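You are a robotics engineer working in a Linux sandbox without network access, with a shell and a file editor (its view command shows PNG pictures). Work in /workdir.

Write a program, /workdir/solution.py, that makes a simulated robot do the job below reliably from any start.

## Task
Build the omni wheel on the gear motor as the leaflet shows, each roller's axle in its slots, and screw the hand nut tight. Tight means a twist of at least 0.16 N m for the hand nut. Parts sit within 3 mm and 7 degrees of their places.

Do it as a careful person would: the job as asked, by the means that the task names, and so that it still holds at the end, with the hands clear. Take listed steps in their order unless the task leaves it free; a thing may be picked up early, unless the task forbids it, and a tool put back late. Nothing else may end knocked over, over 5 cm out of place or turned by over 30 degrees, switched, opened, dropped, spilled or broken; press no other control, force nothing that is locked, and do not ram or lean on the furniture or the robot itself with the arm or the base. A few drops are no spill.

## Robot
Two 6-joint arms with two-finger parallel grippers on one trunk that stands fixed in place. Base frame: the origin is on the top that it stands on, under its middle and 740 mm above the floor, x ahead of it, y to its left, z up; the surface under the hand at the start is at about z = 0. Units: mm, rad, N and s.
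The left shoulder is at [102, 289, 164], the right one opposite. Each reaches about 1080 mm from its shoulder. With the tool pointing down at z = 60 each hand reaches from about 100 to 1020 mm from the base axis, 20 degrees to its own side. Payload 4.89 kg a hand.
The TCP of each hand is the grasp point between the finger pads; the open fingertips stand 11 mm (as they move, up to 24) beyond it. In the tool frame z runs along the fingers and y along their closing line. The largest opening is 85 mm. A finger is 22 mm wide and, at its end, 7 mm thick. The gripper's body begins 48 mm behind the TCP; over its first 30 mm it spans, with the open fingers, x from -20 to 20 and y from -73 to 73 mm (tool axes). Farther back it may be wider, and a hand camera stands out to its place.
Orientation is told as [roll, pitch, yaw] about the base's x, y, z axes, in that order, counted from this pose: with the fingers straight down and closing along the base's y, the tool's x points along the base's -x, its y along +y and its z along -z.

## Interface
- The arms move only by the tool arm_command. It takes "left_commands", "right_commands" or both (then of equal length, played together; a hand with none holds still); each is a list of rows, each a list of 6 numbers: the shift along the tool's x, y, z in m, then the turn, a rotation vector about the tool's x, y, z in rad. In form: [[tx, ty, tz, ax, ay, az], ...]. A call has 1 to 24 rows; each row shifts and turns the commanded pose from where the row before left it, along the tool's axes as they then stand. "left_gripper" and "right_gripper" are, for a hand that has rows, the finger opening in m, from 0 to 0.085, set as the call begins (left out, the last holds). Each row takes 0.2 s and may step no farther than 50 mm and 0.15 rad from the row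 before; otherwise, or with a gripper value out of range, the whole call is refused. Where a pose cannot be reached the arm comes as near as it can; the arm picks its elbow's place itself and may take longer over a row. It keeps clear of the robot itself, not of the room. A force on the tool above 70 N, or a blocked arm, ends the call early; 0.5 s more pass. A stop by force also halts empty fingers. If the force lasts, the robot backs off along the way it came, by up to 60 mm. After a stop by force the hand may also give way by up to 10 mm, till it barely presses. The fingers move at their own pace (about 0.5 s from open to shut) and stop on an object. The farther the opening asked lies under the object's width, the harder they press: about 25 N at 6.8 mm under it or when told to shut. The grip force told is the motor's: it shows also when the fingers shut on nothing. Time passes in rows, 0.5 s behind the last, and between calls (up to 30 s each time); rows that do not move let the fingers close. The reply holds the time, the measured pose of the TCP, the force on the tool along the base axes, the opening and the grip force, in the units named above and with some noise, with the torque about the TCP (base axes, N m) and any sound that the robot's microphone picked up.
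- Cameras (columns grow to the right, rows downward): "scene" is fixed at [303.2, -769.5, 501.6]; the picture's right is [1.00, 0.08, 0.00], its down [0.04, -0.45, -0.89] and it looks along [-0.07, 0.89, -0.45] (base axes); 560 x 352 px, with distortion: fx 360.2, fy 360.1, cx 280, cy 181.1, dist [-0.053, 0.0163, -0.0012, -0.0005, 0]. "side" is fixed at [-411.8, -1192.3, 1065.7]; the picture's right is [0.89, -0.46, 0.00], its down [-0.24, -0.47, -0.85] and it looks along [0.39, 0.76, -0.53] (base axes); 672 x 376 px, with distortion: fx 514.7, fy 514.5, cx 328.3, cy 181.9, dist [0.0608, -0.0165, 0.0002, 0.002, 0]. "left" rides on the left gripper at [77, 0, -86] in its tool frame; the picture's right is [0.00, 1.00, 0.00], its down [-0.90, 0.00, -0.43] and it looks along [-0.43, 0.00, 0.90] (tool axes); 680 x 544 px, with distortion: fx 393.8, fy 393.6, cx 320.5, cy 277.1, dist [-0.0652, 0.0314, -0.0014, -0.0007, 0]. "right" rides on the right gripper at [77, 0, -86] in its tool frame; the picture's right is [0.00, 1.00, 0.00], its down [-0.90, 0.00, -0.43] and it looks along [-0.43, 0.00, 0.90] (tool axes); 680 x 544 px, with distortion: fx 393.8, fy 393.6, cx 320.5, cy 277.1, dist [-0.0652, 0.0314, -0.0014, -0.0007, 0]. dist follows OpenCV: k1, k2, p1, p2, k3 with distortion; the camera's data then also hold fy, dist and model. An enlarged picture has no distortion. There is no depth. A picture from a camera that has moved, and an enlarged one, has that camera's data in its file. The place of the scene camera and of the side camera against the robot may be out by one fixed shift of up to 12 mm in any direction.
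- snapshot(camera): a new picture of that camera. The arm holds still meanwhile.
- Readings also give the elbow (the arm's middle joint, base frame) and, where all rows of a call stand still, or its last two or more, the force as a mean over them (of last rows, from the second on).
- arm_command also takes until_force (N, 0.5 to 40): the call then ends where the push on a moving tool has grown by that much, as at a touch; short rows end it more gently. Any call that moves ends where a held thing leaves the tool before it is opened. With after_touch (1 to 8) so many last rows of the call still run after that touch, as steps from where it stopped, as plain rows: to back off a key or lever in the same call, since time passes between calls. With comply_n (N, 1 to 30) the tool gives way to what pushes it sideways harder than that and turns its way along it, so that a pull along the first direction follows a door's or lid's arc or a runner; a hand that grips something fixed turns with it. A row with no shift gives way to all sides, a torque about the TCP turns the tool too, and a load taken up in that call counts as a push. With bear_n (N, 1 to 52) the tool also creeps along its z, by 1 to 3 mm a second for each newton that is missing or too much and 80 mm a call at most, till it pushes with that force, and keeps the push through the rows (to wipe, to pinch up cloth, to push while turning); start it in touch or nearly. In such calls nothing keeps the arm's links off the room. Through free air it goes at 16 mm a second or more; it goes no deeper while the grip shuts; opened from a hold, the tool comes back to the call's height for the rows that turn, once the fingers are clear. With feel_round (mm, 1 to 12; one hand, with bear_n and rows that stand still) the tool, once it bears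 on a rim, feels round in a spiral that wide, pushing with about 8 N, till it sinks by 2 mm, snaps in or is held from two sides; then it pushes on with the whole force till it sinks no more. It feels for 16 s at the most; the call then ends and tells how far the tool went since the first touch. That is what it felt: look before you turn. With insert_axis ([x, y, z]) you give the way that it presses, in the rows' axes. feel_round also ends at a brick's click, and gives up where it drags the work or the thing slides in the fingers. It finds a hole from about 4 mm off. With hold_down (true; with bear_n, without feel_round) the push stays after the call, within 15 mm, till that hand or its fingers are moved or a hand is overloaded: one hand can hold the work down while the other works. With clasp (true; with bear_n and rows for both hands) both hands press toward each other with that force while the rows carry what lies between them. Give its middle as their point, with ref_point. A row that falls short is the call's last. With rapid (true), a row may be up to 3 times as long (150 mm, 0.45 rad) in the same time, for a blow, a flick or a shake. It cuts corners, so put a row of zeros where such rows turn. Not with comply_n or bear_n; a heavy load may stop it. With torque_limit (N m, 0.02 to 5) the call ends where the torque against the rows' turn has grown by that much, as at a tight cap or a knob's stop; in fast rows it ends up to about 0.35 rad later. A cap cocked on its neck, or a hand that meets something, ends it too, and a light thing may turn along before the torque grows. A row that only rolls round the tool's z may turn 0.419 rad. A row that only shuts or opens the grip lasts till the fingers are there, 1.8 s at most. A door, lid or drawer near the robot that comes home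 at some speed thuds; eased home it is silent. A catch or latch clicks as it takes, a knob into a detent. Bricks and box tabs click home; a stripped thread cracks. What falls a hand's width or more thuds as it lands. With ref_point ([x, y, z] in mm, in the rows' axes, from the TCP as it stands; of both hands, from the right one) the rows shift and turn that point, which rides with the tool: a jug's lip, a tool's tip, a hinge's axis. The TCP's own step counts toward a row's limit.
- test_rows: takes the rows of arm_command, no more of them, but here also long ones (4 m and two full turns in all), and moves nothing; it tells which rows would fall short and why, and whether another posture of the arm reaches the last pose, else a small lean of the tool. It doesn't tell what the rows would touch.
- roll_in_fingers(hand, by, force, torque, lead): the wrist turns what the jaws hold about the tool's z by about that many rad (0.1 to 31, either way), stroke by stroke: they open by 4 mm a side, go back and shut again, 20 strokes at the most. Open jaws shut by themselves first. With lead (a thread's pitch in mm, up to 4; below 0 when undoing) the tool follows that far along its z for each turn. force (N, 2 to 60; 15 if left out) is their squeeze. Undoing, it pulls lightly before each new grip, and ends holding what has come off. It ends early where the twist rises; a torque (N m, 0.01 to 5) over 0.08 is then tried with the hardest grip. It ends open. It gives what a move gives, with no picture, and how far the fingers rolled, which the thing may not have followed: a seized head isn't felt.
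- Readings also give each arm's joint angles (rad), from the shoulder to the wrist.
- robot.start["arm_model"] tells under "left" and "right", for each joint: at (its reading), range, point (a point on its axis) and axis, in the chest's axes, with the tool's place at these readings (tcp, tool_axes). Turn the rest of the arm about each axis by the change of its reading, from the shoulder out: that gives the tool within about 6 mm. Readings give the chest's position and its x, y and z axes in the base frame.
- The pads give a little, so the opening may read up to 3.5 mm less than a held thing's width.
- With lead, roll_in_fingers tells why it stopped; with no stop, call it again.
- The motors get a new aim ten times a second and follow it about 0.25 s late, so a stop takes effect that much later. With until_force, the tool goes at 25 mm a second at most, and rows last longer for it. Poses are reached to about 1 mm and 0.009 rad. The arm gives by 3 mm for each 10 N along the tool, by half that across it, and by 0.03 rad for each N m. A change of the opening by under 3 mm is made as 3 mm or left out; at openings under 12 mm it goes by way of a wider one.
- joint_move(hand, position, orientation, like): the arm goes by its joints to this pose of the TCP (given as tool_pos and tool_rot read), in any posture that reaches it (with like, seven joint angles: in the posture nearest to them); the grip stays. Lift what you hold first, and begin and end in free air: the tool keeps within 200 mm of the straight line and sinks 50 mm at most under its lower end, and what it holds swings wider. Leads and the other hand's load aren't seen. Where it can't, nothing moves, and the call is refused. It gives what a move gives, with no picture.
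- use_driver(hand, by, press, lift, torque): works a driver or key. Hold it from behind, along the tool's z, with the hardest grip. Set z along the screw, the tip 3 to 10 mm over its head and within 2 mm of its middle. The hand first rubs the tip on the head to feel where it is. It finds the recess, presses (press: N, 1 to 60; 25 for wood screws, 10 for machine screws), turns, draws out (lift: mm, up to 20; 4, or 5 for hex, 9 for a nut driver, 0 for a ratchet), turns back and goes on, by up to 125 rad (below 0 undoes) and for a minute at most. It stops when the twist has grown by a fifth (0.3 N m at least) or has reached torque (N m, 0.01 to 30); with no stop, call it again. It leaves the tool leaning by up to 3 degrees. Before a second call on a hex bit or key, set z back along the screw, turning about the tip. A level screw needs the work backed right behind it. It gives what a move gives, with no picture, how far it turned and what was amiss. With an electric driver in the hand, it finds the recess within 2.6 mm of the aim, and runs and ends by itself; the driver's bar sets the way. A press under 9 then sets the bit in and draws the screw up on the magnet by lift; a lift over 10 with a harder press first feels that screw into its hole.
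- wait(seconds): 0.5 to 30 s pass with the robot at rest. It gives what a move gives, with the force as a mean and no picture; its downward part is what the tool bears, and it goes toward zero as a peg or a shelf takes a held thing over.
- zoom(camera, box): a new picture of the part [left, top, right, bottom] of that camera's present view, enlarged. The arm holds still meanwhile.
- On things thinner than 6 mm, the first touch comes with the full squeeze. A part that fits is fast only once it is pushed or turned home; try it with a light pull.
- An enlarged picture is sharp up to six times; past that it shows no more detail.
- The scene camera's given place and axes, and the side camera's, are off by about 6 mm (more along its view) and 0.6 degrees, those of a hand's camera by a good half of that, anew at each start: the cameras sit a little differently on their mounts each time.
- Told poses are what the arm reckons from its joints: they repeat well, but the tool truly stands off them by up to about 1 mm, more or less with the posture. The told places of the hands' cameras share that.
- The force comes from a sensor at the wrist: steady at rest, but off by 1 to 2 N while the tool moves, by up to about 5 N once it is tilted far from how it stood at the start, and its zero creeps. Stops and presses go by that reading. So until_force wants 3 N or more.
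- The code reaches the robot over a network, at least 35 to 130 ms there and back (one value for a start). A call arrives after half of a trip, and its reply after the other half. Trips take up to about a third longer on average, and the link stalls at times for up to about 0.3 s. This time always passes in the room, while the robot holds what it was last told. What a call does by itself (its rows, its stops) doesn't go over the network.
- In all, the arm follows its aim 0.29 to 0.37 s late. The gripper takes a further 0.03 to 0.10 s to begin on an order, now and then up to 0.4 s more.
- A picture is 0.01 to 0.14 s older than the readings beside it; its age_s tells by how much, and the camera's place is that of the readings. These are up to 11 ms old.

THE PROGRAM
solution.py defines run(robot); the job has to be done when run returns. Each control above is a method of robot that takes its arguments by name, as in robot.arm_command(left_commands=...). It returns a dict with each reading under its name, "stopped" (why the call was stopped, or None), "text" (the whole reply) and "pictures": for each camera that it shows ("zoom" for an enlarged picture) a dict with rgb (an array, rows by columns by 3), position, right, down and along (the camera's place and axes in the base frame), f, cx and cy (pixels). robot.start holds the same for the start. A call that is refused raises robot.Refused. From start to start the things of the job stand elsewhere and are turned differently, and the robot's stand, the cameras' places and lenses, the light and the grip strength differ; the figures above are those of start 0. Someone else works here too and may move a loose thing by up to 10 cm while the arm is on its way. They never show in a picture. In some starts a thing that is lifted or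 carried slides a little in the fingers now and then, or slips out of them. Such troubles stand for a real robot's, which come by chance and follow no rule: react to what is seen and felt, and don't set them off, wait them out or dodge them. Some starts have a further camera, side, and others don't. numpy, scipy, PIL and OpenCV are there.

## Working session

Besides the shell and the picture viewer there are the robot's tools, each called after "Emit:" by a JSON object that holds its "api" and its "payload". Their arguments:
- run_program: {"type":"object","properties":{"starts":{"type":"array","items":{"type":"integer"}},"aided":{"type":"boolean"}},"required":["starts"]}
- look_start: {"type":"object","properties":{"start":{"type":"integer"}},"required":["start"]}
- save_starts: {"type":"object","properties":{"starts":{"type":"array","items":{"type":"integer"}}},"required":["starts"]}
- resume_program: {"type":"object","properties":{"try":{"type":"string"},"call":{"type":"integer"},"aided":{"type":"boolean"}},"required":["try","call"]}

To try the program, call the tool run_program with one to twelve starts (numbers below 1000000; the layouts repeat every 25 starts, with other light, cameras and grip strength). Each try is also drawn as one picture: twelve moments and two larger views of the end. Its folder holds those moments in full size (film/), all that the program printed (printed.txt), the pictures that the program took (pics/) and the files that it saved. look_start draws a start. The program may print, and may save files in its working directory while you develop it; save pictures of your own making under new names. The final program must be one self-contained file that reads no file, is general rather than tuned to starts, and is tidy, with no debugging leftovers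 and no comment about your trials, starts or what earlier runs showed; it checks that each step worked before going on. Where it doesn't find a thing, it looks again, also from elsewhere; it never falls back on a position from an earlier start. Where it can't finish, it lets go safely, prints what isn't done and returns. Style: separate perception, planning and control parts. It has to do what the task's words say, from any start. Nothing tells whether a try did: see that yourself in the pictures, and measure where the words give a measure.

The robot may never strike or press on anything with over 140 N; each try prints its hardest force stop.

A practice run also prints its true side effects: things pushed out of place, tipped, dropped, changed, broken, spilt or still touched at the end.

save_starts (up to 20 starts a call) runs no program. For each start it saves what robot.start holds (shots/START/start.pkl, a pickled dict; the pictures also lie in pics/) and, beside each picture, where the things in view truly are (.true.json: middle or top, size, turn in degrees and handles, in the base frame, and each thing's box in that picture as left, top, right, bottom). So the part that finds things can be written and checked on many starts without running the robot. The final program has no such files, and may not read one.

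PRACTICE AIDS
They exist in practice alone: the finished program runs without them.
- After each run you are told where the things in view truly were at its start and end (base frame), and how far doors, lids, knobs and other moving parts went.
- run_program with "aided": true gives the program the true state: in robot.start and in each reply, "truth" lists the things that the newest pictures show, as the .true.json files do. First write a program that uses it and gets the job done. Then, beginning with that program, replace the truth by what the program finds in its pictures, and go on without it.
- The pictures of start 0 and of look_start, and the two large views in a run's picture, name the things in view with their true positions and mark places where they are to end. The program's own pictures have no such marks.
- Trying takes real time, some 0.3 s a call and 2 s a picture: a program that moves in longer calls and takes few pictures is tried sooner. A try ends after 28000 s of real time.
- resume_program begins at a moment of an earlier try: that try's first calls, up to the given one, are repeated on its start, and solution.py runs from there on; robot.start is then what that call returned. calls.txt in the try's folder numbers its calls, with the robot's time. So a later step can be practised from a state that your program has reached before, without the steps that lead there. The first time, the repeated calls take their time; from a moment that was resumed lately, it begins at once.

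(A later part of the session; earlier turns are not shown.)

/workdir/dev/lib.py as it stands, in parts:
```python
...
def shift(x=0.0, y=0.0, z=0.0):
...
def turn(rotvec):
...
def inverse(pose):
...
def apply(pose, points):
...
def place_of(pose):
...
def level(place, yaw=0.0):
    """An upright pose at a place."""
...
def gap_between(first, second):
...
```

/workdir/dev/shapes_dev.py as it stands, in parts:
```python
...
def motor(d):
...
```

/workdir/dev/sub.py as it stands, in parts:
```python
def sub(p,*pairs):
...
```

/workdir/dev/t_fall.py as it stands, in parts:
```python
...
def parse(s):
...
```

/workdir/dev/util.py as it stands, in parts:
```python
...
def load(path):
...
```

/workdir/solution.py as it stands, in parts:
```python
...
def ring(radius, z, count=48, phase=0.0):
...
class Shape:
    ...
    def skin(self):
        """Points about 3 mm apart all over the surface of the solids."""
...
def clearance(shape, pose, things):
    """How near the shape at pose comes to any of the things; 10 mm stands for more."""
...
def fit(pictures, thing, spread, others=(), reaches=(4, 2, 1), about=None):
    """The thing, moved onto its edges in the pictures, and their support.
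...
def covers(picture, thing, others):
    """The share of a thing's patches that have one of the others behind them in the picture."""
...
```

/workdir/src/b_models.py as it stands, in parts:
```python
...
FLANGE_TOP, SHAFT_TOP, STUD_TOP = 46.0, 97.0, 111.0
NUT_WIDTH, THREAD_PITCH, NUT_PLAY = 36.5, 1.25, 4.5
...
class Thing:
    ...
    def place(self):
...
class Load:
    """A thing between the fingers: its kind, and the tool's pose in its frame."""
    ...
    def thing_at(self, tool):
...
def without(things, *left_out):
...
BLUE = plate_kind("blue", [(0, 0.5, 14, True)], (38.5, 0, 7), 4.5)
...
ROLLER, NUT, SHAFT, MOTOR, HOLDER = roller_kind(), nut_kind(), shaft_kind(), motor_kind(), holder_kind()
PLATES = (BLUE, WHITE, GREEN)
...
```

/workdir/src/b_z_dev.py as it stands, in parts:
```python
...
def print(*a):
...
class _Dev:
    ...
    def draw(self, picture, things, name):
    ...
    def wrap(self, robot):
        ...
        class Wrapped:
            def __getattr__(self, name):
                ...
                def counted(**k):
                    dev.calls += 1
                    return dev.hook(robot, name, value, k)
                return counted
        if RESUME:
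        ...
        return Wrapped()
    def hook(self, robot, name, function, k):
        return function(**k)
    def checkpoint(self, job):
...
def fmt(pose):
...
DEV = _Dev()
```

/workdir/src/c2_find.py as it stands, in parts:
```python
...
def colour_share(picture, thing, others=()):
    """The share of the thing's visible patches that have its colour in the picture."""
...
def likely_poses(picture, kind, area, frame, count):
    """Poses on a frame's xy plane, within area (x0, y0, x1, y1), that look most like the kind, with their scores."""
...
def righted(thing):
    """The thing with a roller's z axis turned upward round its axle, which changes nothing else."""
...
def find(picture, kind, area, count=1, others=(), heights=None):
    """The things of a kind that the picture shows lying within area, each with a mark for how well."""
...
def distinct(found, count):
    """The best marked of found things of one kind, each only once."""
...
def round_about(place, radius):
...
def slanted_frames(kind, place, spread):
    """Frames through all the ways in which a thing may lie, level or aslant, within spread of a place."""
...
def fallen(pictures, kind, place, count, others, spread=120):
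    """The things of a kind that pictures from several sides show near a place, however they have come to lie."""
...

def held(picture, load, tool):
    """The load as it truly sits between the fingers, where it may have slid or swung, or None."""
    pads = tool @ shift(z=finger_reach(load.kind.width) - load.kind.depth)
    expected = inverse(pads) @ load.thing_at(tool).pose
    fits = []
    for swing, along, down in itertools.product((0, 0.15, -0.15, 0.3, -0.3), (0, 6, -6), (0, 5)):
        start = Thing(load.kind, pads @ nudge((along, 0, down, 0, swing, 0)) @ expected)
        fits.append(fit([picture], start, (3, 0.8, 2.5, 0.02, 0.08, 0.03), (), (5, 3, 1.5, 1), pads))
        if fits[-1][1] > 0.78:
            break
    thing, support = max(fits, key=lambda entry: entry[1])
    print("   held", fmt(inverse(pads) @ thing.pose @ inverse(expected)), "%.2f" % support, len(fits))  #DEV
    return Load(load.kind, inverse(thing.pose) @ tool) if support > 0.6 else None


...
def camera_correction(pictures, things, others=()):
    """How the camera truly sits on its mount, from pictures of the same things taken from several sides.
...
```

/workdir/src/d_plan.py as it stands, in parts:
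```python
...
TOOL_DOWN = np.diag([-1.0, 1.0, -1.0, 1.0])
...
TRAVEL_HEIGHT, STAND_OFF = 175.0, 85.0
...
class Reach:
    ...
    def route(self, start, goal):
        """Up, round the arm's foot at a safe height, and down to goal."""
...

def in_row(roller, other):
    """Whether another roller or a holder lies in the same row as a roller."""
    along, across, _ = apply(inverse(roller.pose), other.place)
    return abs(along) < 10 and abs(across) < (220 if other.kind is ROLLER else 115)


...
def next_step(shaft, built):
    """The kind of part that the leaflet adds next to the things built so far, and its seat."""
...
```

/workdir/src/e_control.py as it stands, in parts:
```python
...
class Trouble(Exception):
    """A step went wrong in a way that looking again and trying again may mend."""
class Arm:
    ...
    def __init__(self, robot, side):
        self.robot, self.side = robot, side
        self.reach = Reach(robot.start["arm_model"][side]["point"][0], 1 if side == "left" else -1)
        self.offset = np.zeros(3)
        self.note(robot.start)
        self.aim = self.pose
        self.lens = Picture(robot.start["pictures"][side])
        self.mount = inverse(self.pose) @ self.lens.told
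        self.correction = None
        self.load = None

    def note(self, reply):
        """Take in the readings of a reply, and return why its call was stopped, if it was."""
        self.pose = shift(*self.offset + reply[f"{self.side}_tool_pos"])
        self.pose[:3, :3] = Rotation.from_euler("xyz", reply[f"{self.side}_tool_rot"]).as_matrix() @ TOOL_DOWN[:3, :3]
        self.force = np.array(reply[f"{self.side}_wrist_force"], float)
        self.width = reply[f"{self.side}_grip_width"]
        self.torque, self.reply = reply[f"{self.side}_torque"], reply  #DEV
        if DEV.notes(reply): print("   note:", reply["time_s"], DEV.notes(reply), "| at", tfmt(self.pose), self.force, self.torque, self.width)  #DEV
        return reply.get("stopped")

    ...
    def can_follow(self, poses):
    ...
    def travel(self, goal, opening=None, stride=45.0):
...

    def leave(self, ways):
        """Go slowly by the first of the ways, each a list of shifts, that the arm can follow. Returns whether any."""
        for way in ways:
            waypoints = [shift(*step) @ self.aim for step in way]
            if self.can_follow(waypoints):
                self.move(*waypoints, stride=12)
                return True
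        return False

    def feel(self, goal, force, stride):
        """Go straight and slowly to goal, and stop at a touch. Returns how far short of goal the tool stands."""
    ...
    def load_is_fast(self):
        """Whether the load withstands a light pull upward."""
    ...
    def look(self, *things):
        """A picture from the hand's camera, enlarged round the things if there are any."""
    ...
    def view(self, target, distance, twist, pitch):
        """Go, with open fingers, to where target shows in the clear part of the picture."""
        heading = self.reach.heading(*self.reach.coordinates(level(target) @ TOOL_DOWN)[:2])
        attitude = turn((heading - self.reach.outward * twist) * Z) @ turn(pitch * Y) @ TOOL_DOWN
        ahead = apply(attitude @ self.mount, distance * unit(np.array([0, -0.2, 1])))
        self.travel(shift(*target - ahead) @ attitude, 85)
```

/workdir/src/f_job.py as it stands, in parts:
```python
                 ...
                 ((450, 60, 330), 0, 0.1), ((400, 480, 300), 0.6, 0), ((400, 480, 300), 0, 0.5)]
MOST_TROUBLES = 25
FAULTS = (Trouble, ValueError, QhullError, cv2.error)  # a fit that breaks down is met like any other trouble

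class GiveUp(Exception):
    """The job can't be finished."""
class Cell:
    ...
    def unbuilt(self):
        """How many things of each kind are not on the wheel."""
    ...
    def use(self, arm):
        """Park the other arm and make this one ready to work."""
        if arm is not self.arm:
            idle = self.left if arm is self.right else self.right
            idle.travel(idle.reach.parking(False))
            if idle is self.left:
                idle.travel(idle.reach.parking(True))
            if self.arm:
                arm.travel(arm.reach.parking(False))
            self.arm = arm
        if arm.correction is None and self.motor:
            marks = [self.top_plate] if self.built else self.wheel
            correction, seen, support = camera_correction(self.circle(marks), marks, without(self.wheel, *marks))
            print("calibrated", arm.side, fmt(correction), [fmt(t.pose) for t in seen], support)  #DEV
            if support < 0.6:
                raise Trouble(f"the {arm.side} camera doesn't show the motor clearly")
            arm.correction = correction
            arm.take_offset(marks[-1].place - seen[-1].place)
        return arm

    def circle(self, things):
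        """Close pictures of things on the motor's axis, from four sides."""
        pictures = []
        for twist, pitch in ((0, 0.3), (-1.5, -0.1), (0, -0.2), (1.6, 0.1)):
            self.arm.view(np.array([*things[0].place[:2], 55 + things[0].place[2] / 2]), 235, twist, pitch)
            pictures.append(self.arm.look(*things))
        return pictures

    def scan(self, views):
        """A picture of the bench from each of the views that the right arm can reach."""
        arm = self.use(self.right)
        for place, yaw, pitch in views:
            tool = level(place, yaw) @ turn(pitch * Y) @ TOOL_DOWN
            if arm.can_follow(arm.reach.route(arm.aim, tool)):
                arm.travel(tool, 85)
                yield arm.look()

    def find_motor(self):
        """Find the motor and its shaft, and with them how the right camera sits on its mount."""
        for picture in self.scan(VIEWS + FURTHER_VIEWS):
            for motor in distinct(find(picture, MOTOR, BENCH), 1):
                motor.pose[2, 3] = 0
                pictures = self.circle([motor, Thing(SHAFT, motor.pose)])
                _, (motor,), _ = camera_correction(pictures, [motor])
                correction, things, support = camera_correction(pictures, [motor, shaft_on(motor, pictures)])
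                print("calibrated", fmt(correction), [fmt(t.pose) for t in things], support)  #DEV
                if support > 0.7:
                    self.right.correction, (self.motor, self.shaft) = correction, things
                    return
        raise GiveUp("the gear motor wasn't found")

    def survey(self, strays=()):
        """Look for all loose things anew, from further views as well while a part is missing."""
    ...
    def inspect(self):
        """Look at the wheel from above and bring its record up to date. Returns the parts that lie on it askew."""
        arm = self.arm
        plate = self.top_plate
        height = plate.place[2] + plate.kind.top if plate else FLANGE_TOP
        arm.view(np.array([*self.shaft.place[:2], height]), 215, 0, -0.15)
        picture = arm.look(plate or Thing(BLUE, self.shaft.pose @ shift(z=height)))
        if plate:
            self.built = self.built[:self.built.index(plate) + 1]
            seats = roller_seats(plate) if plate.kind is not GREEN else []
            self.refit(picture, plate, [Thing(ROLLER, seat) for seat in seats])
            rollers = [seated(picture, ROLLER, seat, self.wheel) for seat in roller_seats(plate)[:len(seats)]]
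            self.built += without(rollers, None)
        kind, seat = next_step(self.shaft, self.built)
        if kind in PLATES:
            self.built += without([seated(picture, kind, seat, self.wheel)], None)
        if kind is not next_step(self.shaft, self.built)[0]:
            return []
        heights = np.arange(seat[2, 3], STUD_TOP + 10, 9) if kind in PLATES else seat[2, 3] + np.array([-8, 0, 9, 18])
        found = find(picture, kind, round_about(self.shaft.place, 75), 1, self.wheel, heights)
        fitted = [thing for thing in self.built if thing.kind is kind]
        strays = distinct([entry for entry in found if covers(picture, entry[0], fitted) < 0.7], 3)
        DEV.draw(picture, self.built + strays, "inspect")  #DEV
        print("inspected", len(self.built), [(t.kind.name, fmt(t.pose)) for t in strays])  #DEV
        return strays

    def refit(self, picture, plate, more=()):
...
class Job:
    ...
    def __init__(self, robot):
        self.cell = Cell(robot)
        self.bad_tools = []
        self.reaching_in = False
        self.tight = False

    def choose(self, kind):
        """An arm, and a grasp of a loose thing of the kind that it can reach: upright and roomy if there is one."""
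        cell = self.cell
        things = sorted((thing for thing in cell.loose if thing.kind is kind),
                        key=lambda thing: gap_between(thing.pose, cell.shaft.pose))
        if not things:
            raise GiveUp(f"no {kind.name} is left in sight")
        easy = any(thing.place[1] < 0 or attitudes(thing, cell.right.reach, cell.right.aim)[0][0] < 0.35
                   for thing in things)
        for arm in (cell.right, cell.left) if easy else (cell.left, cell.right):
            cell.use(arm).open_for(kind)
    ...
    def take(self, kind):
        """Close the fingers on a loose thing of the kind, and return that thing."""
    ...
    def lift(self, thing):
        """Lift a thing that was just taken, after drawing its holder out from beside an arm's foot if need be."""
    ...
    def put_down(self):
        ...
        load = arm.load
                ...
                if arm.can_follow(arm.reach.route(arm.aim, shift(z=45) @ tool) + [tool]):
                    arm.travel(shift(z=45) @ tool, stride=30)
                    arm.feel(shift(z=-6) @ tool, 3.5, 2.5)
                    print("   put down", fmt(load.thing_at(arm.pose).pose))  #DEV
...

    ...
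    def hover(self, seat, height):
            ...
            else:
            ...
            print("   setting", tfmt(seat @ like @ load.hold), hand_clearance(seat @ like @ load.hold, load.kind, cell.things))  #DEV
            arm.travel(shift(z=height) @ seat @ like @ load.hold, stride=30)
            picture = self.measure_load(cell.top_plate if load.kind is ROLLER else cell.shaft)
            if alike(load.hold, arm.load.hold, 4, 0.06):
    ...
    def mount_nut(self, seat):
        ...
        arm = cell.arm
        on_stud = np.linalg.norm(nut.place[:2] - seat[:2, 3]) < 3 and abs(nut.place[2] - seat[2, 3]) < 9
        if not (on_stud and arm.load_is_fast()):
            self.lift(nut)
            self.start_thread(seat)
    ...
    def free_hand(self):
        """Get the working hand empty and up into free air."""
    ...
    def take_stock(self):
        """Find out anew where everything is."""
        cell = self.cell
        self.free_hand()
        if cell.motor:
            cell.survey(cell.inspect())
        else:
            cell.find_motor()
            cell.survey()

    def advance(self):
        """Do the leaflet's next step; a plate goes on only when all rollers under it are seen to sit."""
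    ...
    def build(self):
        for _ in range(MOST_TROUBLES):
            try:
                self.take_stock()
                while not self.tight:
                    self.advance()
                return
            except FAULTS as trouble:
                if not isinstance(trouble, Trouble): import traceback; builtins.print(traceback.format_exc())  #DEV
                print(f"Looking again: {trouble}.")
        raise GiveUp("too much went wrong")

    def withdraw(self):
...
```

```bash
cd /workdir && cat dev/build.py dev/drop.hook dev/drop_plates.hook dev/t_fall.py dev/util.py dev/report.py dev/sub.py dev/exp.py dev/mont.py; diff old/src_v2/c2_find.py src/c2_find.py; diff old/src_v2/f_job.py src/f_job.py
```

```text
import glob,sys,pickle,base64
final='final' in sys.argv
out=''
for f in sorted(glob.glob('/workdir/src/*.py')):
    if 'dev' in f.split('/')[-1] and final: continue
    for l in open(f):
        if l.rstrip().endswith('#DEV') and final: continue
        out+=l
if 'resume' in sys.argv:
    i=sys.argv.index('resume');st=pickle.load(open(sys.argv[i+1]+'/states.pkl','rb'))[int(sys.argv[i+2])]
    out=out.replace('RESUME = None','RESUME = %r'%base64.b64encode(pickle.dumps(st)))
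for a in sys.argv:
    if a.endswith('.hook'): out+='\n\n'+open(a).read()
open('/workdir/solution.py' if 'lib' not in sys.argv else '/workdir/dev/lib.py','w').write(out.rstrip()+'\n')

_hover = Job.hover
DROPS = None
def _drop_hover(self, seat, height):
    global DROPS
    cell, arm = self.cell, self.cell.arm
    load = arm.load
    if DROPS is None:
        rng = np.random.default_rng(int(abs(cell.shaft.place[0] * 1000)) % 9973)
        DROPS = DROP_PLAN(rng)
    key = len(cell.built)
    if key in DROPS:
        d = DROPS.pop(key)
        likes = [screwing_start(load, seat, arm.reach)] if load.kind is NUT else settings(load, seat, cell.things, arm.reach, arm.aim)
        poses = arm.straight(arm.reach.route(arm.aim, shift(z=height) @ seat @ likes[0] @ load.hold), 15)
        k = next((k for k, p in enumerate(poses) if np.linalg.norm(load.thing_at(p).place[:2] - cell.shaft.place[:2]) < d), len(poses) - 1)
        arm.play(poses[:k + 1])
        print('While testing: drop', load.kind.name, 'd=%.0f' % d, fmt(load.thing_at(arm.pose).pose))
        arm.play([arm.aim] * 3, arm.width + 25)
        arm.grip(0)
        arm.check_load()
    return _hover(self, seat, height)
Job.hover = _drop_hover

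_hover = Job.hover
DROPS = None
def _drop_hover(self, seat, height):
    global DROPS
    cell, arm = self.cell, self.cell.arm
    load = arm.load
    if DROPS is None:
        rng = np.random.default_rng(int(abs(cell.shaft.place[0] * 1000)) % 9973)
        DROPS = DROP_PLAN(rng)
    key = len(cell.built)
    if key in DROPS:
        d = DROPS.pop(key)
        likes = [screwing_start(load, seat, arm.reach)] if load.kind is NUT else settings(load, seat, cell.things, arm.reach, arm.aim)
        poses = arm.straight(arm.reach.route(arm.aim, shift(z=height) @ seat @ likes[0] @ load.hold), 15)
        k = next((k for k, p in enumerate(poses) if np.linalg.norm(load.thing_at(p).place[:2] - cell.shaft.place[:2]) < d), len(poses) - 1)
        arm.play(poses[:k + 1])
        print('While testing: drop', load.kind.name, 'd=%.0f' % d, fmt(load.thing_at(arm.pose).pose))
        arm.play([arm.aim] * 3, arm.width + 25)
        arm.grip(0)
        arm.check_load()
    return _hover(self, seat, height)
Job.hover = _drop_hover
DROP_PLAN = lambda rng: {k: rng.uniform(5, 110) for k in (0, 6, 12)}
import sys,glob,time,re;sys.path.insert(0,'/workdir/dev')
from lib import *
from util import load
MOUNT=np.eye(4);MOUNT[:3,:3]=np.column_stack([[0,1,0],[-.9024,0,-.431],[-.431,0,.9024]]);MOUNT[:3,3]=77,0,-86
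def parse(s):
    v=[float(x) for x in re.findall(r'-?[\d.]+',s)];P=shift(*v[:3]);P[:3,:3]=Rotation.from_euler('xyz',v[3:6],degrees=True).as_matrix();return P
for n,kind,place in [(20,BLUE,(318,150)),(21,BLUE,(297,37)),(24,BLUE,(296,64)),(19,BLUE,(305,105)),(12,WHITE,(292,97))]:
    d=f'runs/022_start{n}';L=open(d+'/log.txt').read().split('\n')
    c=[l for l in L if l.startswith('calibrated (')][-1];g=re.findall(r'\([^()]*\)',c)
    corr=parse(g[0]);others=[Thing(MOTOR,parse(g[1])),Thing(SHAFT,parse(g[2]))]
    fs=sorted(glob.glob(d+'/pics/*_right.json'))[-10:]
    ps=[Picture(load(f[:-5]),corr) for f in fs]
    for p in ps: p.screens=[(hand_shape(85,True),p.told@inverse(MOUNT))]
    def central(p):
        uv=p.project(np.array([[*place,30.]]))[0];return np.linalg.norm(uv-[330,200])
    ps=sorted(ps,key=central)[:3]
    t0=time.time();print(n,[int(central(p)) for p in ps],len(list(slanted_frames(kind,np.array(place),120))))
    T=fallen(ps,kind,np.array(place,float),1,others);print('->',[fmt(t.pose) for t in T],'%.1fs'%(time.time()-t0))
    DEV.draw(ps[0],T,f'v/f{n}.png')
import json, numpy as np, cv2
def load(path):
    p=json.load(open(path+'.json'))
    for k in ('position','right','down','along','dist'):
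        if k in p:p[k]=np.array(p[k],float)
    p['rgb']=cv2.imread(path+'.png')[:,:,::-1].copy()
    return p
def proj(p,P):
    d=np.asarray(P,float)-p['position']
    z=d@p['along'];x=d@p['right']/z;y=d@p['down']/z
    if 'dist' in p:
        k1,k2,p1,p2,k3=p['dist'];r2=x*x+y*y;g=1+k1*r2+k2*r2*r2+k3*r2**3
        x,y=x*g+2*p1*x*y+p2*(r2+2*x*x),y*g+p1*(r2+2*y*y)+2*p2*x*y
    return np.stack([x*p['f']+p['cx'],y*p.get('fy',p['f'])+p['cy']],-1)
def rect(p,c,z,half,res,yaw=0,grid=10):
    n=int(2*half*res);t=(np.arange(n)+.5)/res-half
    X,Y=np.meshgrid(t,-t)
    cs,sn=np.cos(yaw),np.sin(yaw)
    P=np.stack([c[0]+cs*X-sn*Y,c[1]+sn*X+cs*Y,np.full_like(X,z)],-1)
    uv=proj(p,P).astype(np.float32)
    im=cv2.remap(p['rgb'],uv[...,0],uv[...,1],cv2.INTER_CUBIC)[:,:,::-1].copy()
    if grid:
        ov=im.copy()
        for g in np.arange(-(half//grid)*grid,half,grid):
            k=int(round((g+half)*res-.5));cv2.line(ov,(k,0),(k,n),(0,255,255),1);cv2.line(ov,(0,n-1-k),(n,n-1-k),(0,255,255),1)
            cv2.putText(im,str(int(g)),(k+2,12),0,.4,(0,0,255));cv2.putText(im,str(int(g)),(2,n-3-k),0,.4,(0,0,255))
        im=cv2.addWeighted(im,.75,ov,.25,0)
    return im
import sys,glob,re,os
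for d in sorted(glob.glob(f'/workdir/runs/{sys.argv[1]}_*')):
    L=open(d+'/log.txt').read().split('\n')
    g=[l for l in L if l.startswith('grasp')]
    held=[l for l in L if l.startswith('   held')]
    big=[l[8:] for l in held if (lambda v:max(abs(x) for x in v[:3])>3 or max(abs(x) for x in v[3:6])>3 or v[6]<0.75)([float(x) for x in re.findall(r'-?[\d.]+',l)])]
    downs=[float(l.split()[1]) for l in L if l.startswith('   down')]
    print(os.path.basename(d),'left',sum(' left ' in l for l in g),'hard',sum(' 3.0 ' in l for l in g),'drew',sum('drew' in l for l in L),'searched',sum('searched' in l for l in L),'offaim',sum('off aim' in l for l in L),'downs>2',[x for x in downs if x>2],'held',big, 'nut',[l[5:30] for l in L if l.startswith('nut')])
    for l in L:
        if 'note:' in l and 'TOUCH' not in l and 'fingers rolled' not in l: print('    ',l[:260])
def sub(p,*pairs):
    p='/workdir/src/'+p
    s=open(p).read()
    for a,b in pairs:
        assert a in s,a
        s=s.replace(a,b)
    open(p,'w').write(s)
import sys,subprocess
subprocess.run(['python3','/workdir/dev/build.py','lib'])
s=open('/workdir/dev/lib.py').read()
s=s[:s.index('def run(robot)')]
open('/workdir/solution.py','w').write(s+open(sys.argv[1]).read())
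import sys, numpy as np, cv2
# mont.py out cols scale [rot] files...
out=sys.argv[1];cols=int(sys.argv[2]);sc=float(sys.argv[3]);files=sys.argv[4:]
rot=False
if files[0]=='rot': rot=True;files=files[1:]
ims=[]
for f in files:
    i=cv2.imread(f)
    if rot:i=i[::-1,::-1].copy()
    i=cv2.resize(i,None,fx=sc,fy=sc,interpolation=cv2.INTER_AREA if sc<1 else cv2.INTER_CUBIC)
    cv2.putText(i,f.split('/')[-1][:-4],(4,14),0,0.5,(0,255,255),1)
    ims.append(i)
H=max(i.shape[0] for i in ims);W=max(i.shape[1] for i in ims)
rows=(len(ims)+cols-1)//cols
M=np.zeros((rows*H,cols*W,3),np.uint8)
for k,i in enumerate(ims):M[k//cols*H:k//cols*H+i.shape[0],k%cols*W:k%cols*W+i.shape[1]]=i
cv2.imwrite(out,M)
49,50c49,50
< def likely_poses(picture, kind, area, height, count):
<     """Upright poses at a height, within area (x0, y0, x1, y1), where the picture looks most like the kind."""
---
> def likely_poses(picture, kind, area, frame, count):
>     """Poses on a frame's xy plane, within area (x0, y0, x1, y1), that look most like the kind, with their scores."""
52,55c52,55
<     xs, ys = np.arange(area[0] - 75, area[2] + 75, cell), np.arange(area[1] - 75, area[3] + 75, cell)
<     grid = np.stack([*np.meshgrid(xs, ys), np.full((len(ys), len(xs)), height + kind.top)], axis=-1)
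<     pixels = picture.project(grid).astype(np.float32)
<     smoothing = 0.3 * cell * picture.focal[0] / (picture.pose[2, 3] - height - kind.top)
---
>     xs, ys = (np.arange(area[k] - kind.radius, area[k + 2] + kind.radius, cell) for k in (0, 1))
>     grid = np.stack([*np.meshgrid(xs, ys), np.full((len(ys), len(xs)), kind.top)], axis=-1)
>     pixels = picture.project(apply(frame, grid)).astype(np.float32)
>     smoothing = 0.3 * cell * picture.focal[0] / max((inverse(frame) @ picture.pose)[2, 3] - kind.top, 50)
79c79
<         poses.append((level((*grid[row, column, :2], height), best_yaw[row, column]), float(best.max())))
---
>         poses.append((frame @ level((*grid[row, column, :2], 0), best_yaw[row, column]), float(best.max())))
103c103
<         for pose, score in likely_poses(picture, kind, area, height, count + 2):
---
>         for pose, score in likely_poses(picture, kind, area, shift(z=height), count + 2):
140a141,169
> def slanted_frames(kind, place, spread):
>     """Frames through all the ways in which a thing may lie, level or aslant, within spread of a place."""
>     step = min(20 / kind.radius, 0.6)
>     for tilt in np.arange(0, 0.9, step):
>         offsets = np.arange(-spread * np.sin(tilt), STUD_TOP + spread * np.sin(tilt) / 2, 70 * step)
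>         for lean, offset in itertools.product(ring(tilt, 0, max(round(5 * np.sin(tilt) / step), 1)), offsets):
>             yield shift(*place[:2]) @ turn(lean) @ shift(z=offset)
> 
> 
> def fallen(pictures, kind, place, count, others, spread=120):
>     """The things of a kind that pictures from several sides show near a place, however they have come to lie."""
>     guesses = [(Thing(kind, pose), score, picture)
>                for picture in pictures[:1] for frame in slanted_frames(kind, place, spread)
>                for pose, score in likely_poses(picture, kind, round_about(np.zeros(2), spread), frame, count + 1)
>                if -10 < apply(pose, kind.shape.skin[::9])[:, 2].min() < STUD_TOP]
>     found, tried = [], []
>     for guess, score, picture in sorted(guesses, key=lambda entry: -entry[1]):
>         if (len(tried) >= 8 + 4 * count or sum(gap_between(guess.pose, other.pose) < 30 for other in tried) > 3
>                 or colour_share(picture, guess, others) < 0.6):
>             continue
>         tried.append(guess)
>         thing, _ = fit([picture], guess, (4, 4, 10, 0.15, 0.15, 0.1), others, (6, 4, 2.5))
>         thing, support = fit(pictures, thing, (6, 6, 10, 0.15, 0.15, 0.1), others, (10, 7, 4, 2.5, 1.5, 1))
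>         print("   guess", fmt(guess.pose), "%.2f" % score, fmt(thing.pose), "%.2f" % support, [round(colour_share(p, thing, others), 2) for p in pictures])  #DEV
>         if support > 0.6 and np.mean([colour_share(each, thing, others) for each in pictures]) > 0.7:
>             found.append((righted(thing), support))
>     return distinct(found, count)
> 
> 
168a198,207
> def rough_shifts(pictures, mark):
>     """How far the camera is shifted on its mount and a mark from its pose, by where each picture shows the mark."""
>     rows, misses = [np.diag(1 / np.array([3, 3, 3, 6, 6, 0.3]))], [np.zeros(6)]
>     for picture in pictures:
>         for seen in distinct(find(picture, mark.kind, round_about(mark.place, 25), 1, (), [mark.place[2]]), 1):
>             rows.append(np.hstack([-picture.pose[:3, :3], np.eye(3)]))
>             misses.append(seen.place - mark.place)
>     return np.split(np.linalg.lstsq(np.vstack(rows), np.concatenate(misses), rcond=None)[0], 2)
> 
> 
172c211,213
<     Returns that correction, the things at their refined poses and the mean support of their edges.
---
>     The unknowns are the camera's pose on its mount, the things' common shift, the arm's error at each picture and
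>     each thing's own shift and turn. Corrects the pictures, and returns the correction, the things at their refined
>     poses and the mean support of their edges.
175c216
<         own = values[9 + 6 * index:15 + 6 * index]
---
>         own = values[-6 * len(things):].reshape(-1, 6)[index]
178,180c219,224
<     def sight(picture, index):
<         return (picture, things[index].kind.shape,
<                 lambda values: inverse(picture.told @ nudge(values)) @ moved(index, values),
---
>     def camera(view, values):
>         return shift(*values[9 + 3 * view:12 + 3 * view]) @ pictures[view].told @ nudge(values)
> 
>     def sight(view, index):
>         return (pictures[view], things[index].kind.shape,
>                 lambda values: inverse(camera(view, values)) @ moved(index, values),
183,185c227,236
<     spread = [3, 3, 3, 0.007, 0.007, 0.007, 6, 6, 0.3] + [0.3, 0.3, 0.3, 0, 0, 0.08] * len(things)
<     sights = [sight(picture, index) for picture in pictures for index in range(len(things))]
<     values, support = adjust(sights, spread, (8, 5, 3, 1.5, 1))
---
>     for picture in pictures:
>         picture.pose = picture.told
>     spread = [3, 3, 3, 0.007, 0.007, 0.007, 6, 6, 0.3] + [0.4, 0.4, 0.4] * len(pictures)
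>     spread += [0.3, 0.3, 0.3, 0, 0, 0.08] * len(things)
>     guess = np.zeros(len(spread))
>     guess[:3], guess[6:9] = rough_shifts(pictures, things[0])
>     sights = [sight(view, index) for view in range(len(pictures)) for index in range(len(things))]
>     values, support = adjust(sights, spread, (8, 5, 3, 1.5, 1), guess)
>     for view, picture in enumerate(pictures):
>         picture.pose = camera(view, values)
10a11
> FAULTS = (Trouble, ValueError, QhullError, cv2.error)  # a fit that breaks down is met like any other trouble
21a23
>         self.feet = (self.left.reach.foot, self.right.reach.foot)
34a37,41
>     def unbuilt(self):
>         """How many things of each kind are not on the wheel."""
>         return {kind: count - sum(thing.kind is kind for thing in self.built) for kind, count in KIT.items()}
> 
>     @property
81,83c88
<                 correction, (motor,), _ = camera_correction(pictures, [motor])
<                 for close in pictures:
<                     close.pose = close.told @ correction
---
>                 _, (motor,), _ = camera_correction(pictures, [motor])
93c98
<         wanted = {kind: count - sum(thing.kind is kind for thing in self.built) for kind, count in KIT.items()}
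---
>         wanted = self.unbuilt
131,132c136,137
<         strays = [thing for thing in distinct(found, 3)
<                   if all(other.kind is not kind or gap_between(thing.pose, other.pose) > 15 for other in self.built)]
---
>         fitted = [thing for thing in self.built if thing.kind is kind]
>         strays = distinct([entry for entry in found if covers(picture, entry[0], fitted) < 0.7], 3)
169c174
<                     if any(alike(bad, tool, 5, 0.1) for bad in self.bad_tools):
---
>                     if any(alike(bad, tool, 15, 0.5) for bad in self.bad_tools):
172c177
<                     if arm.can_follow(way_in + [shift(*step) @ tool for step in rise(tool)]):
---
>                     if arm.can_follow(way_in + [shift(*step) @ tool for step in rise(upward(tool, cell.feet)[0])]):
174a180
>         self.bad_tools.clear()
188c194,195
<                 raise Trouble(f"the {kind.name} isn't where it was seen")
---
>                 self.bad_tools.append(planned)
>                 raise Trouble(f"the {kind.name} doesn't show where it was seen")
217,218c224
<         feet = (cell.left.reach.foot, cell.right.reach.foot)
<         pull = holder_pull(thing, cell.loose, feet) if thing.kind is ROLLER else None
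---
>         pull = holder_pull(thing, cell.loose, cell.feet) if thing.kind is ROLLER else None
226c232,235
<         arm.move(*[shift(*step) @ arm.aim for step in way_out(thing, arm.aim, cell.things)], stride=12)
---
>         if not arm.leave(ways_out(thing, upward(arm.aim, cell.feet), cell.things)):
>             self.bad_tools.append(arm.aim)
>             arm.let_go()
>             raise Trouble(f"the {thing.kind.name} can't be lifted with this grasp")
280,281c289,290
<         for _ in range(2):
<             above = arm.feel(shift(z=-1.8) @ home, force, 2 if start > 20 else 1.3) - 1.8
---
>         for push in (force, force + 4):
>             above = arm.feel(shift(z=-1.8) @ home, push, 2 if start > 20 else 1.3) - 1.8
343a353
>         """Feel the nut onto the stud's tip and turn it till it withstands a pull."""
345c355
<         for _ in range(4):
---
>         for aside in [np.zeros(3), *ring(1.2, 0, 6)]:
347c357
<             if self.lower(turned, 11, 3.5, 2.0):
---
>             if self.lower(shift(*aside) @ turned, 11, 3.5, 2.0):
380,381c390,392
<         if arm.pose[2, 3] < TRAVEL_HEIGHT:
<             arm.move(shift(z=TRAVEL_HEIGHT - arm.aim[2, 3]) @ arm.aim, stride=10)
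---
>         climb = TRAVEL_HEIGHT - arm.aim[2, 3]
>         if climb > 2 and not arm.leave([way * climb / way[2]] for way in upward(arm.aim, self.cell.feet)):
>             raise Trouble(f"the {arm.side} hand finds no way up")
418c429,430
<             except Trouble as trouble:
---
>             except FAULTS as trouble:
>                 if not isinstance(trouble, Trouble): import traceback; builtins.print(traceback.format_exc())  #DEV
424c436,437
<         for _ in range(3):
---
>         arm = self.cell.arm
>         for last_try in (False, False, True) if arm else ():
425a439,441
>                 if last_try and arm.load:
>                     arm.feel(shift(z=-arm.aim[2, 3]) @ arm.aim, 3.5, 4)
>                     arm.let_go()
427,430c443,444
<                 if self.cell.arm:
<                     self.cell.arm.travel(self.cell.arm.reach.parking(False))
<                 return
<             except Trouble as trouble:
---
>                 return arm.travel(arm.reach.parking(False))
>             except FAULTS as trouble:
434,435c448,449
<         counts = {kind: KIT[kind] - sum(thing.kind is kind for thing in self.cell.built) for kind in (*PLATES, ROLLER, NUT)}
<         return ", ".join(f"{kind.name} ({count})" for kind, count in counts.items() if count)
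---
>         return ", ".join(f"{kind.name} ({count})" for kind, count in self.cell.unbuilt.items()
>                          if count and kind is not HOLDER)
```

View /workdir/start0/pics/000_scene.png

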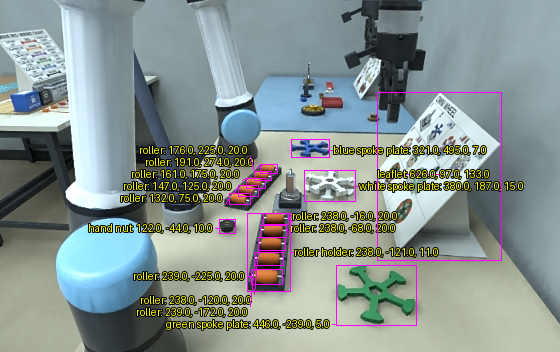

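```bash
cd /workdir && cat > /tmp/edit1.py <<'EOF'
import sys; sys.path.insert(0,'/workdir/dev')
from sub import sub
sub('e_control.py',
('''        self.correction = None
        self.load = None

''','''        self.correction = None

'''),
('''        self.offset = np.zeros(3)
        self.note(robot.start)
''','''        self.offset = np.zeros(3)
        self.load = None     # what the fingers hold
        self.carried = None  # what they held last, and where it was then
        self.note(robot.start)
'''),
('''        self.torque, self.reply = reply[f"{self.side}_torque"], reply  #DEV
''','''        if self.load:
            self.carried = self.load.thing_at(self.pose)
        self.torque, self.reply = reply[f"{self.side}_torque"], reply  #DEV
'''),
('''    def leave(self, ways):
''','''    def visit(self, goal):
        """Travel to goal with open fingers, if the arm can. Returns whether it did."""
        reachable = self.can_follow(self.reach.route(self.aim, goal))
        if reachable:
            self.travel(goal, 85)
        return reachable

    def carry(self, goal):
        """Travel with a load to above goal, and come down there ready to stop at a touch."""
        if gap_between(self.aim, goal) > 12:
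            self.travel(shift(z=max(TRAVEL_HEIGHT - goal[2, 3], 10)) @ goal, stride=30)
            if self.feel(goal, 10, 20) > 3:
                raise Trouble(f"something is in the way of the {self.load.kind.name}")
        self.travel(goal, stride=30)

    def leave(self, ways):
'''),
('''        """Go, with open fingers, to where target shows in the clear part of the picture."""''',
 '''        """Go to where target shows in the clear part of the picture, if the arm can. Returns whether it did."""'''),
('''        self.travel(shift(*target - ahead) @ attitude, 85)
''','''        return self.visit(shift(*target - ahead) @ attitude)
'''))

sub('d_plan.py',
('''def in_row(roller, other):''','''def in_the_way(thing, shaft):
    """Whether a loose thing reaches into the room that the wheel and the hand need round the shaft."""
    points = apply(inverse(shaft.pose) @ thing.pose, thing.kind.shape.skin)
    return bool(np.any((points[:, 2] > FLANGE_TOP - 5) & (np.linalg.norm(points[:, :2], axis=1) < 95)))


def on_stud(thing, shaft):
    return thing.kind is NUT and gap_between(thing.pose, shaft.pose @ shift(z=STUD_TOP - NUT_PLAY)) < 9


def in_row(roller, other):'''))

sub('f_job.py',
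('''MOST_TROUBLES = 25
''','''# The hand's twist and pitch for looking at one place: from above, and from three sides.
SIDES = [(0, -0.17), (-1.5, -0.1), (0, 0.3), (1.6, 0.1)]
MOST_TROUBLES = 10  # in a row, without the wheel growing
'''),
('''            correction, seen, support = camera_correction(self.circle(marks), marks, without(self.wheel, *marks))
''','''            correction, seen, support = camera_correction(self.close_ups(marks), marks, without(self.wheel, *marks))
'''),
('''    def circle(self, things):
        """Close pictures of things on the motor's axis, from four sides."""
        pictures = []
        for twist, pitch in ((0, 0.3), (-1.5, -0.1), (0, -0.2), (1.6, 0.1)):
            self.arm.view(np.array([*things[0].place[:2], 55 + things[0].place[2] / 2]), 235, twist, pitch)
            pictures.append(self.arm.look(*things))
        return pictures
''','''    def circle(self, target, distance, things=(), count=len(SIDES)):
        """Pictures of a target from the sides that the arm can reach, enlarged round things if there are any."""
        pictures = [self.arm.look(*things) for _ in itertools.islice(
            (side for side in SIDES if self.arm.view(target, distance, *side)), count)]
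        if not pictures:
            raise Trouble(f"the {self.arm.side} camera can't be brought to where it should look")
        return pictures

    def close_ups(self, things):
        return self.circle(np.array([*things[0].place[:2], 55 + things[0].place[2] / 2]), 235, things)
'''),
('''            tool = level(place, yaw) @ turn(pitch * Y) @ TOOL_DOWN
            if arm.can_follow(arm.reach.route(arm.aim, tool)):
                arm.travel(tool, 85)
                yield arm.look()
''','''            if arm.visit(level(place, yaw) @ turn(pitch * Y) @ TOOL_DOWN):
                yield arm.look()
'''),
('pictures = self.circle([motor, Thing(SHAFT, motor.pose)])','pictures = self.close_ups([motor, Thing(SHAFT, motor.pose)])'),
('''        """Look at the wheel from above and bring its record up to date. Returns the parts that lie on it askew."""
        arm = self.arm
        plate = self.top_plate
        height = plate.place[2] + plate.kind.top if plate else FLANGE_TOP
        arm.view(np.array([*self.shaft.place[:2], height]), 215, 0, -0.15)
        picture = arm.look(plate or Thing(BLUE, self.shaft.pose @ shift(z=height)))
''','''        """Look at the wheel from above and bring its record up to date."""
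        plate = self.top_plate
        top = self.shaft.pose @ shift(z=plate.place[2] + plate.kind.top if plate else FLANGE_TOP)
        picture, = self.circle(place_of(top), 235, [plate or Thing(BLUE, top)], 1)
'''),
('''        if kind is not next_step(self.shaft, self.built)[0]:
            return []
        heights = np.arange(seat[2, 3], STUD_TOP + 10, 9) if kind in PLATES else seat[2, 3] + np.array([-8, 0, 9, 18])
        found = find(picture, kind, round_about(self.shaft.place, 75), 1, self.wheel, heights)
        fitted = [thing for thing in self.built if thing.kind is kind]
        strays = distinct([entry for entry in found if covers(picture, entry[0], fitted) < 0.7], 3)
        DEV.draw(picture, self.built + strays, "inspect")  #DEV
        print("inspected", len(self.built), [(t.kind.name, fmt(t.pose)) for t in strays])  #DEV
        return strays
''','''        DEV.draw(picture, self.built, "inspect")  #DEV
        print("inspected", len(self.built))  #DEV

    def search(self, kind, place, others):
        """Look from all sides for things of a kind that have fallen near a place."""
        if not self.unbuilt[kind]:
            return []
        pictures = self.circle(np.array([*place[:2], 50]), 230 + kind.radius)
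        DEV.keep(pictures, kind, place, others)  #DEV
        things = fallen(pictures, kind, place, self.unbuilt[kind], others)
        DEV.draw(pictures[0], things, "search")  #DEV
        print("searched for", kind.name, place, [fmt(t.pose) for t in things], DEV.truth(self.arm, kind, place))  #DEV
        return things
'''),
('''        self.reaching_in = False
        self.tight = False

    def choose(self, kind):
        """An arm, and a grasp of a loose thing of the kind that it can reach: upright and roomy if there is one."""
        cell = self.cell
        things = sorted((thing for thing in cell.loose if thing.kind is kind),
                        key=lambda thing: gap_between(thing.pose, cell.shaft.pose))
        if not things:
            raise GiveUp(f"no {kind.name} is left in sight")
''','''        self.reaching_in = False
        self.carrier = self.cell.right
        self.tight = False

    def choose(self, kind):
        """An arm, and a grasp of a loose thing of the kind that it can reach: upright and roomy if there is one."""
        cell = self.cell
        things = sorted((thing for thing in cell.loose if thing.kind is kind),
                        key=lambda thing: gap_between(thing.pose, cell.shaft.pose))
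        things = [thing for thing in things if in_the_way(thing, cell.shaft)] or things
        if not things:
            raise Trouble(f"no {kind.name} is left in sight")
'''),
('''        self.reaching_in = False
        arm.load = Load(''','''        self.reaching_in, self.carrier = False, arm
        arm.load = Load('''),
('''                    arm.travel(shift(z=45) @ tool, stride=30)
''','''                    arm.carry(shift(z=45) @ tool)
'''),
('''            arm.travel(shift(z=height) @ seat @ like @ load.hold, stride=30)
''','''            arm.carry(shift(z=height) @ seat @ like @ load.hold)
'''),
('''        on_stud = np.linalg.norm(nut.place[:2] - seat[:2, 3]) < 3 and abs(nut.place[2] - seat[2, 3]) < 9
        if not (on_stud and arm.load_is_fast()):
''','''        if not (on_stud(nut, cell.shaft) and arm.load_is_fast()):
'''),
('''        climb = TRAVEL_HEIGHT - arm.aim[2, 3]
''','''        climb = TRAVEL_HEIGHT + 40 - arm.aim[2, 3]
'''),
('''        """Find out anew where everything is."""
        cell = self.cell
        self.free_hand()
        if cell.motor:
            cell.survey(cell.inspect())
        else:
            cell.find_motor()
            cell.survey()
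''','''        """Find out anew where everything is, above all the thing that left the fingers last."""
        cell = self.cell
        self.free_hand()
        if not cell.motor:
            cell.find_motor()
        last, strays = self.carrier.carried, []
        if last:
            cell.inspect()
            if last.kind is not ROLLER:
                strays += cell.search(last.kind, last.place, cell.wheel)
            if cell.built:
                strays += cell.search(ROLLER, cell.shaft.place, cell.wheel + strays)
        cell.survey(strays)
        if last and cell.unbuilt[last.kind] and all(thing.kind is not last.kind for thing in cell.loose):
            raise Trouble(f"the {last.kind.name} that left the fingers doesn't show")

    def clear_wheel(self):
        """Take away a thing that lies on the wheel or leans on it."""
        cell = self.cell
        for thing in cell.loose:
            if in_the_way(thing, cell.shaft) and not on_stud(thing, cell.shaft):
                self.lift(self.take(thing.kind))
                raise Trouble(f"the {thing.kind.name} lay against the wheel")
'''),
('''        for _ in range(MOST_TROUBLES):
            try:
                self.take_stock()
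                while not self.tight:
                    self.advance()
                return
            except FAULTS as trouble:
                if not isinstance(trouble, Trouble): import traceback; builtins.print(traceback.format_exc())  #DEV
                print(f"Looking again: {trouble}.")
        raise GiveUp("too much went wrong")
''','''        sizes = []  # of the wheel, at each trouble
        while len(sizes) < MOST_TROUBLES or max(sizes) > max(sizes[:1 - MOST_TROUBLES]):
            try:
                self.take_stock()
                self.clear_wheel()
                while not self.tight:
                    self.advance()
                return
            except FAULTS as trouble:
                if not isinstance(trouble, Trouble): import traceback; builtins.print(traceback.format_exc())  #DEV
                print(f"Looking again: {trouble}.")
                sizes.append(len(self.cell.built))
        raise GiveUp("too much went wrong")
'''))
sub('b_z_dev.py',
('''    def hook(self, robot, name, function, k):
''','''    def keep(self, pictures, kind, place, others):
        data = [dict(rgb=np.clip(p.rgb, 0, 255).astype(np.float16), pose=p.pose, told=p.told, focal=p.focal, centre=p.centre, distortion=p.distortion, size=p.size, tool=p.screens[0][1]) for p in pictures]
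        pickle.dump((data, kind.name, place, [(t.kind.name, t.pose) for t in others], self.last_truth), open('search_%03d.pkl' % self.calls, 'wb'))
    last_truth = None
    def truth(self, arm, kind, place):
        word = kind.name.split()[0]
        return [t for t in self.last_truth or [] if word in str(t.get('name')) and 'holder' not in str(t.get('name')) and np.linalg.norm(np.array(t.get('middle', [1e3] * 3))[:2] - place[:2]) < 150]
    def hook(self, robot, name, function, k):
'''),
('''                    return dev.hook(robot, name, value, k)
''','''                    reply = dev.hook(robot, name, value, k)
                    if name == 'snapshot' and reply.get('truth'): dev.last_truth = reply['truth']
                    return reply
'''))
EOF
python3 /tmp/edit1.py && ls shots | head -3 && cat shots/0/pics/000_right.true.json 2>/dev/null | head -c 900; grep -h "While testing\|== step [0-9]* call" runs/021_start12/log.txt
```

```text
0
1
10
{"time_s": 0.0, "things": [{"name": "blue spoke plate", "centre": [321.0, 495.0, 7.0], "size": [140.0, 146.0, 14.0], "yaw": 2.0, "tilt": 0, "foot_top_z": [0.0, 14.0]}, {"name": "roller", "centre": [191.0, 274.0, 20.0], "size": [28.0, 28.0, 60.0], "yaw": -106.0, "tilt": 90, "foot_top_z": [3.0, 37.0]}, {"name": "roller", "centre": [176.0, 225.0, 20.0], "size": [28.0, 28.0, 60.0], "yaw": -106.0, "tilt": 90, "foot_top_z": [3.0, 37.0]}, {"name": "roller", "centre": [161.0, 175.0, 20.0], "size": [28.0, 28.0, 60.0], "yaw": -106.0, "tilt": 90, "foot_top_z": [3.0, 37.0]}, {"name": "roller", "centre": [147.0, 125.0, 20.0], "size": [28.0, 28.0, 60.0], "yaw": -106.0, "tilt": 90, "foot_top_z": [3.0, 37.0]}, {"name": "roller", "centre": [132.0, 75.0, 20.0], "size": [28.0, 28.0, 60.0], "yaw": -106.0, "tilt": 90, "foot_top_z": [3.0, 37.0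]}, {"name": "white spoke plate", "centre": [380.0, 187.0, 15.0], "== step 0 call 27 t 48.0
== step 1 call 61 t 114.0
== step 2 call 85 t 156.2
== step 3 call 104 t 183.2
== step 4 call 123 t 209.2
== step 5 call 143 t 239.1
== step 6 call 162 t 266.3
== step 7 call 185 t 299.4
== step 8 call 204 t 326.3
== step 9 call 223 t 352.1
== step 10 call 242 t 379.0
== step 11 call 261 t 407.4
== step 12 call 280 t 435.5
== step 13 call 303 t 466.0
```

```bash
cd /workdir && cat > /tmp/edit2.py <<'EOF'
import sys; sys.path.insert(0,'/workdir/dev')
from sub import sub
sub('b_z_dev.py',
("return [t for t in self.last_truth or [] if","return [(t['centre'], t['tilt']) for t in self.last_truth or [] if"),
("t.get('middle', [1e3] * 3)","t.get('centre', [1e3] * 3)"),
("if name == 'snapshot' and reply.get('truth'): dev.last_truth = reply['truth']",
 "if name == 'snapshot' and reply.get('truth'): dev.last_truth = reply['truth']['things'] if isinstance(reply['truth'], dict) else reply['truth']"))
s=open('/workdir/src/c2_find.py').read()
a=s.index('def slanted_frames');b=s.index('def held(')
s=s[:a]+'''def slanted_frames(kind, place, spread):
    """Frames through all the ways in which a thing may lie, level or aslant, within spread of a place."""
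    step = min(20 / kind.radius, 0.4)
    for tilt in np.arange(0, 0.9, step):
        offsets = np.arange(-spread * np.sin(tilt), STUD_TOP + spread * np.sin(tilt) / 2, 70 * step)
        for lean, offset in itertools.product(ring(tilt, 0, max(round(5 * np.sin(tilt) / step), 1)), offsets):
            yield shift(*place[:2]) @ turn(lean) @ shift(z=offset)


def slanted_guesses(picture, kind, place, count, others):
    """The likeliest poses of things of a kind that the picture shows near a place, level or aslant."""
    spread = 55 + kind.radius
    scored = [entry for frame in slanted_frames(kind, place, spread)
              for entry in likely_poses(picture, kind, round_about(np.zeros(2), spread), frame, count + 1)]
    guesses = []
    for pose, _ in sorted(scored, key=lambda entry: -entry[1]):
        if (len(guesses) < 6 + 3 * count and -10 < apply(pose, kind.shape.skin[::9])[:, 2].min() < STUD_TOP
                and sum(gap_between(pose, other.pose) < 30 for other in guesses) < 4
                and colour_share(picture, Thing(kind, pose), others) > 0.6
                and clearance(kind.shape, pose, [other for other in others if other.kind is kind]) > -9):
            guesses.append(Thing(kind, pose))
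    return guesses


def fallen(pictures, kind, place, count, others):
    """The things of a kind that pictures from several sides show near a place, however they have come to lie."""
    found = []
    for picture in pictures:
        for guess in slanted_guesses(picture, kind, place, count, others):
            thing, _ = fit([picture], guess, (4, 4, 10, 0.15, 0.15, 0.1), others, (6, 4, 2.5))
            thing, support = fit(pictures, thing, (6, 6, 10, 0.15, 0.15, 0.1), others, (10, 7, 4, 2.5, 1.5, 1))
            colour = np.mean([colour_share(each, thing, others) for each in pictures])
            print("   guess", fmt(guess.pose), fmt(thing.pose), "%.2f %.2f %.1f" % (support, colour, clearance(kind.shape, thing.pose, others)))  #DEV
            if support > 0.5 and colour > 0.7 and clearance(kind.shape, thing.pose, others) > -4:
                found.append((righted(thing), support))
        if found or kind is ROLLER:
            break
    return distinct(found, count)


'''+s[b:]
open('/workdir/src/c2_find.py','w').write(s)
EOF
python3 /tmp/edit2.py && python3 dev/build.py dev/drop_plates.hook && python3 -c "import ast;ast.parse(open('/workdir/solution.py').read())"
```

```text
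(no output)
```

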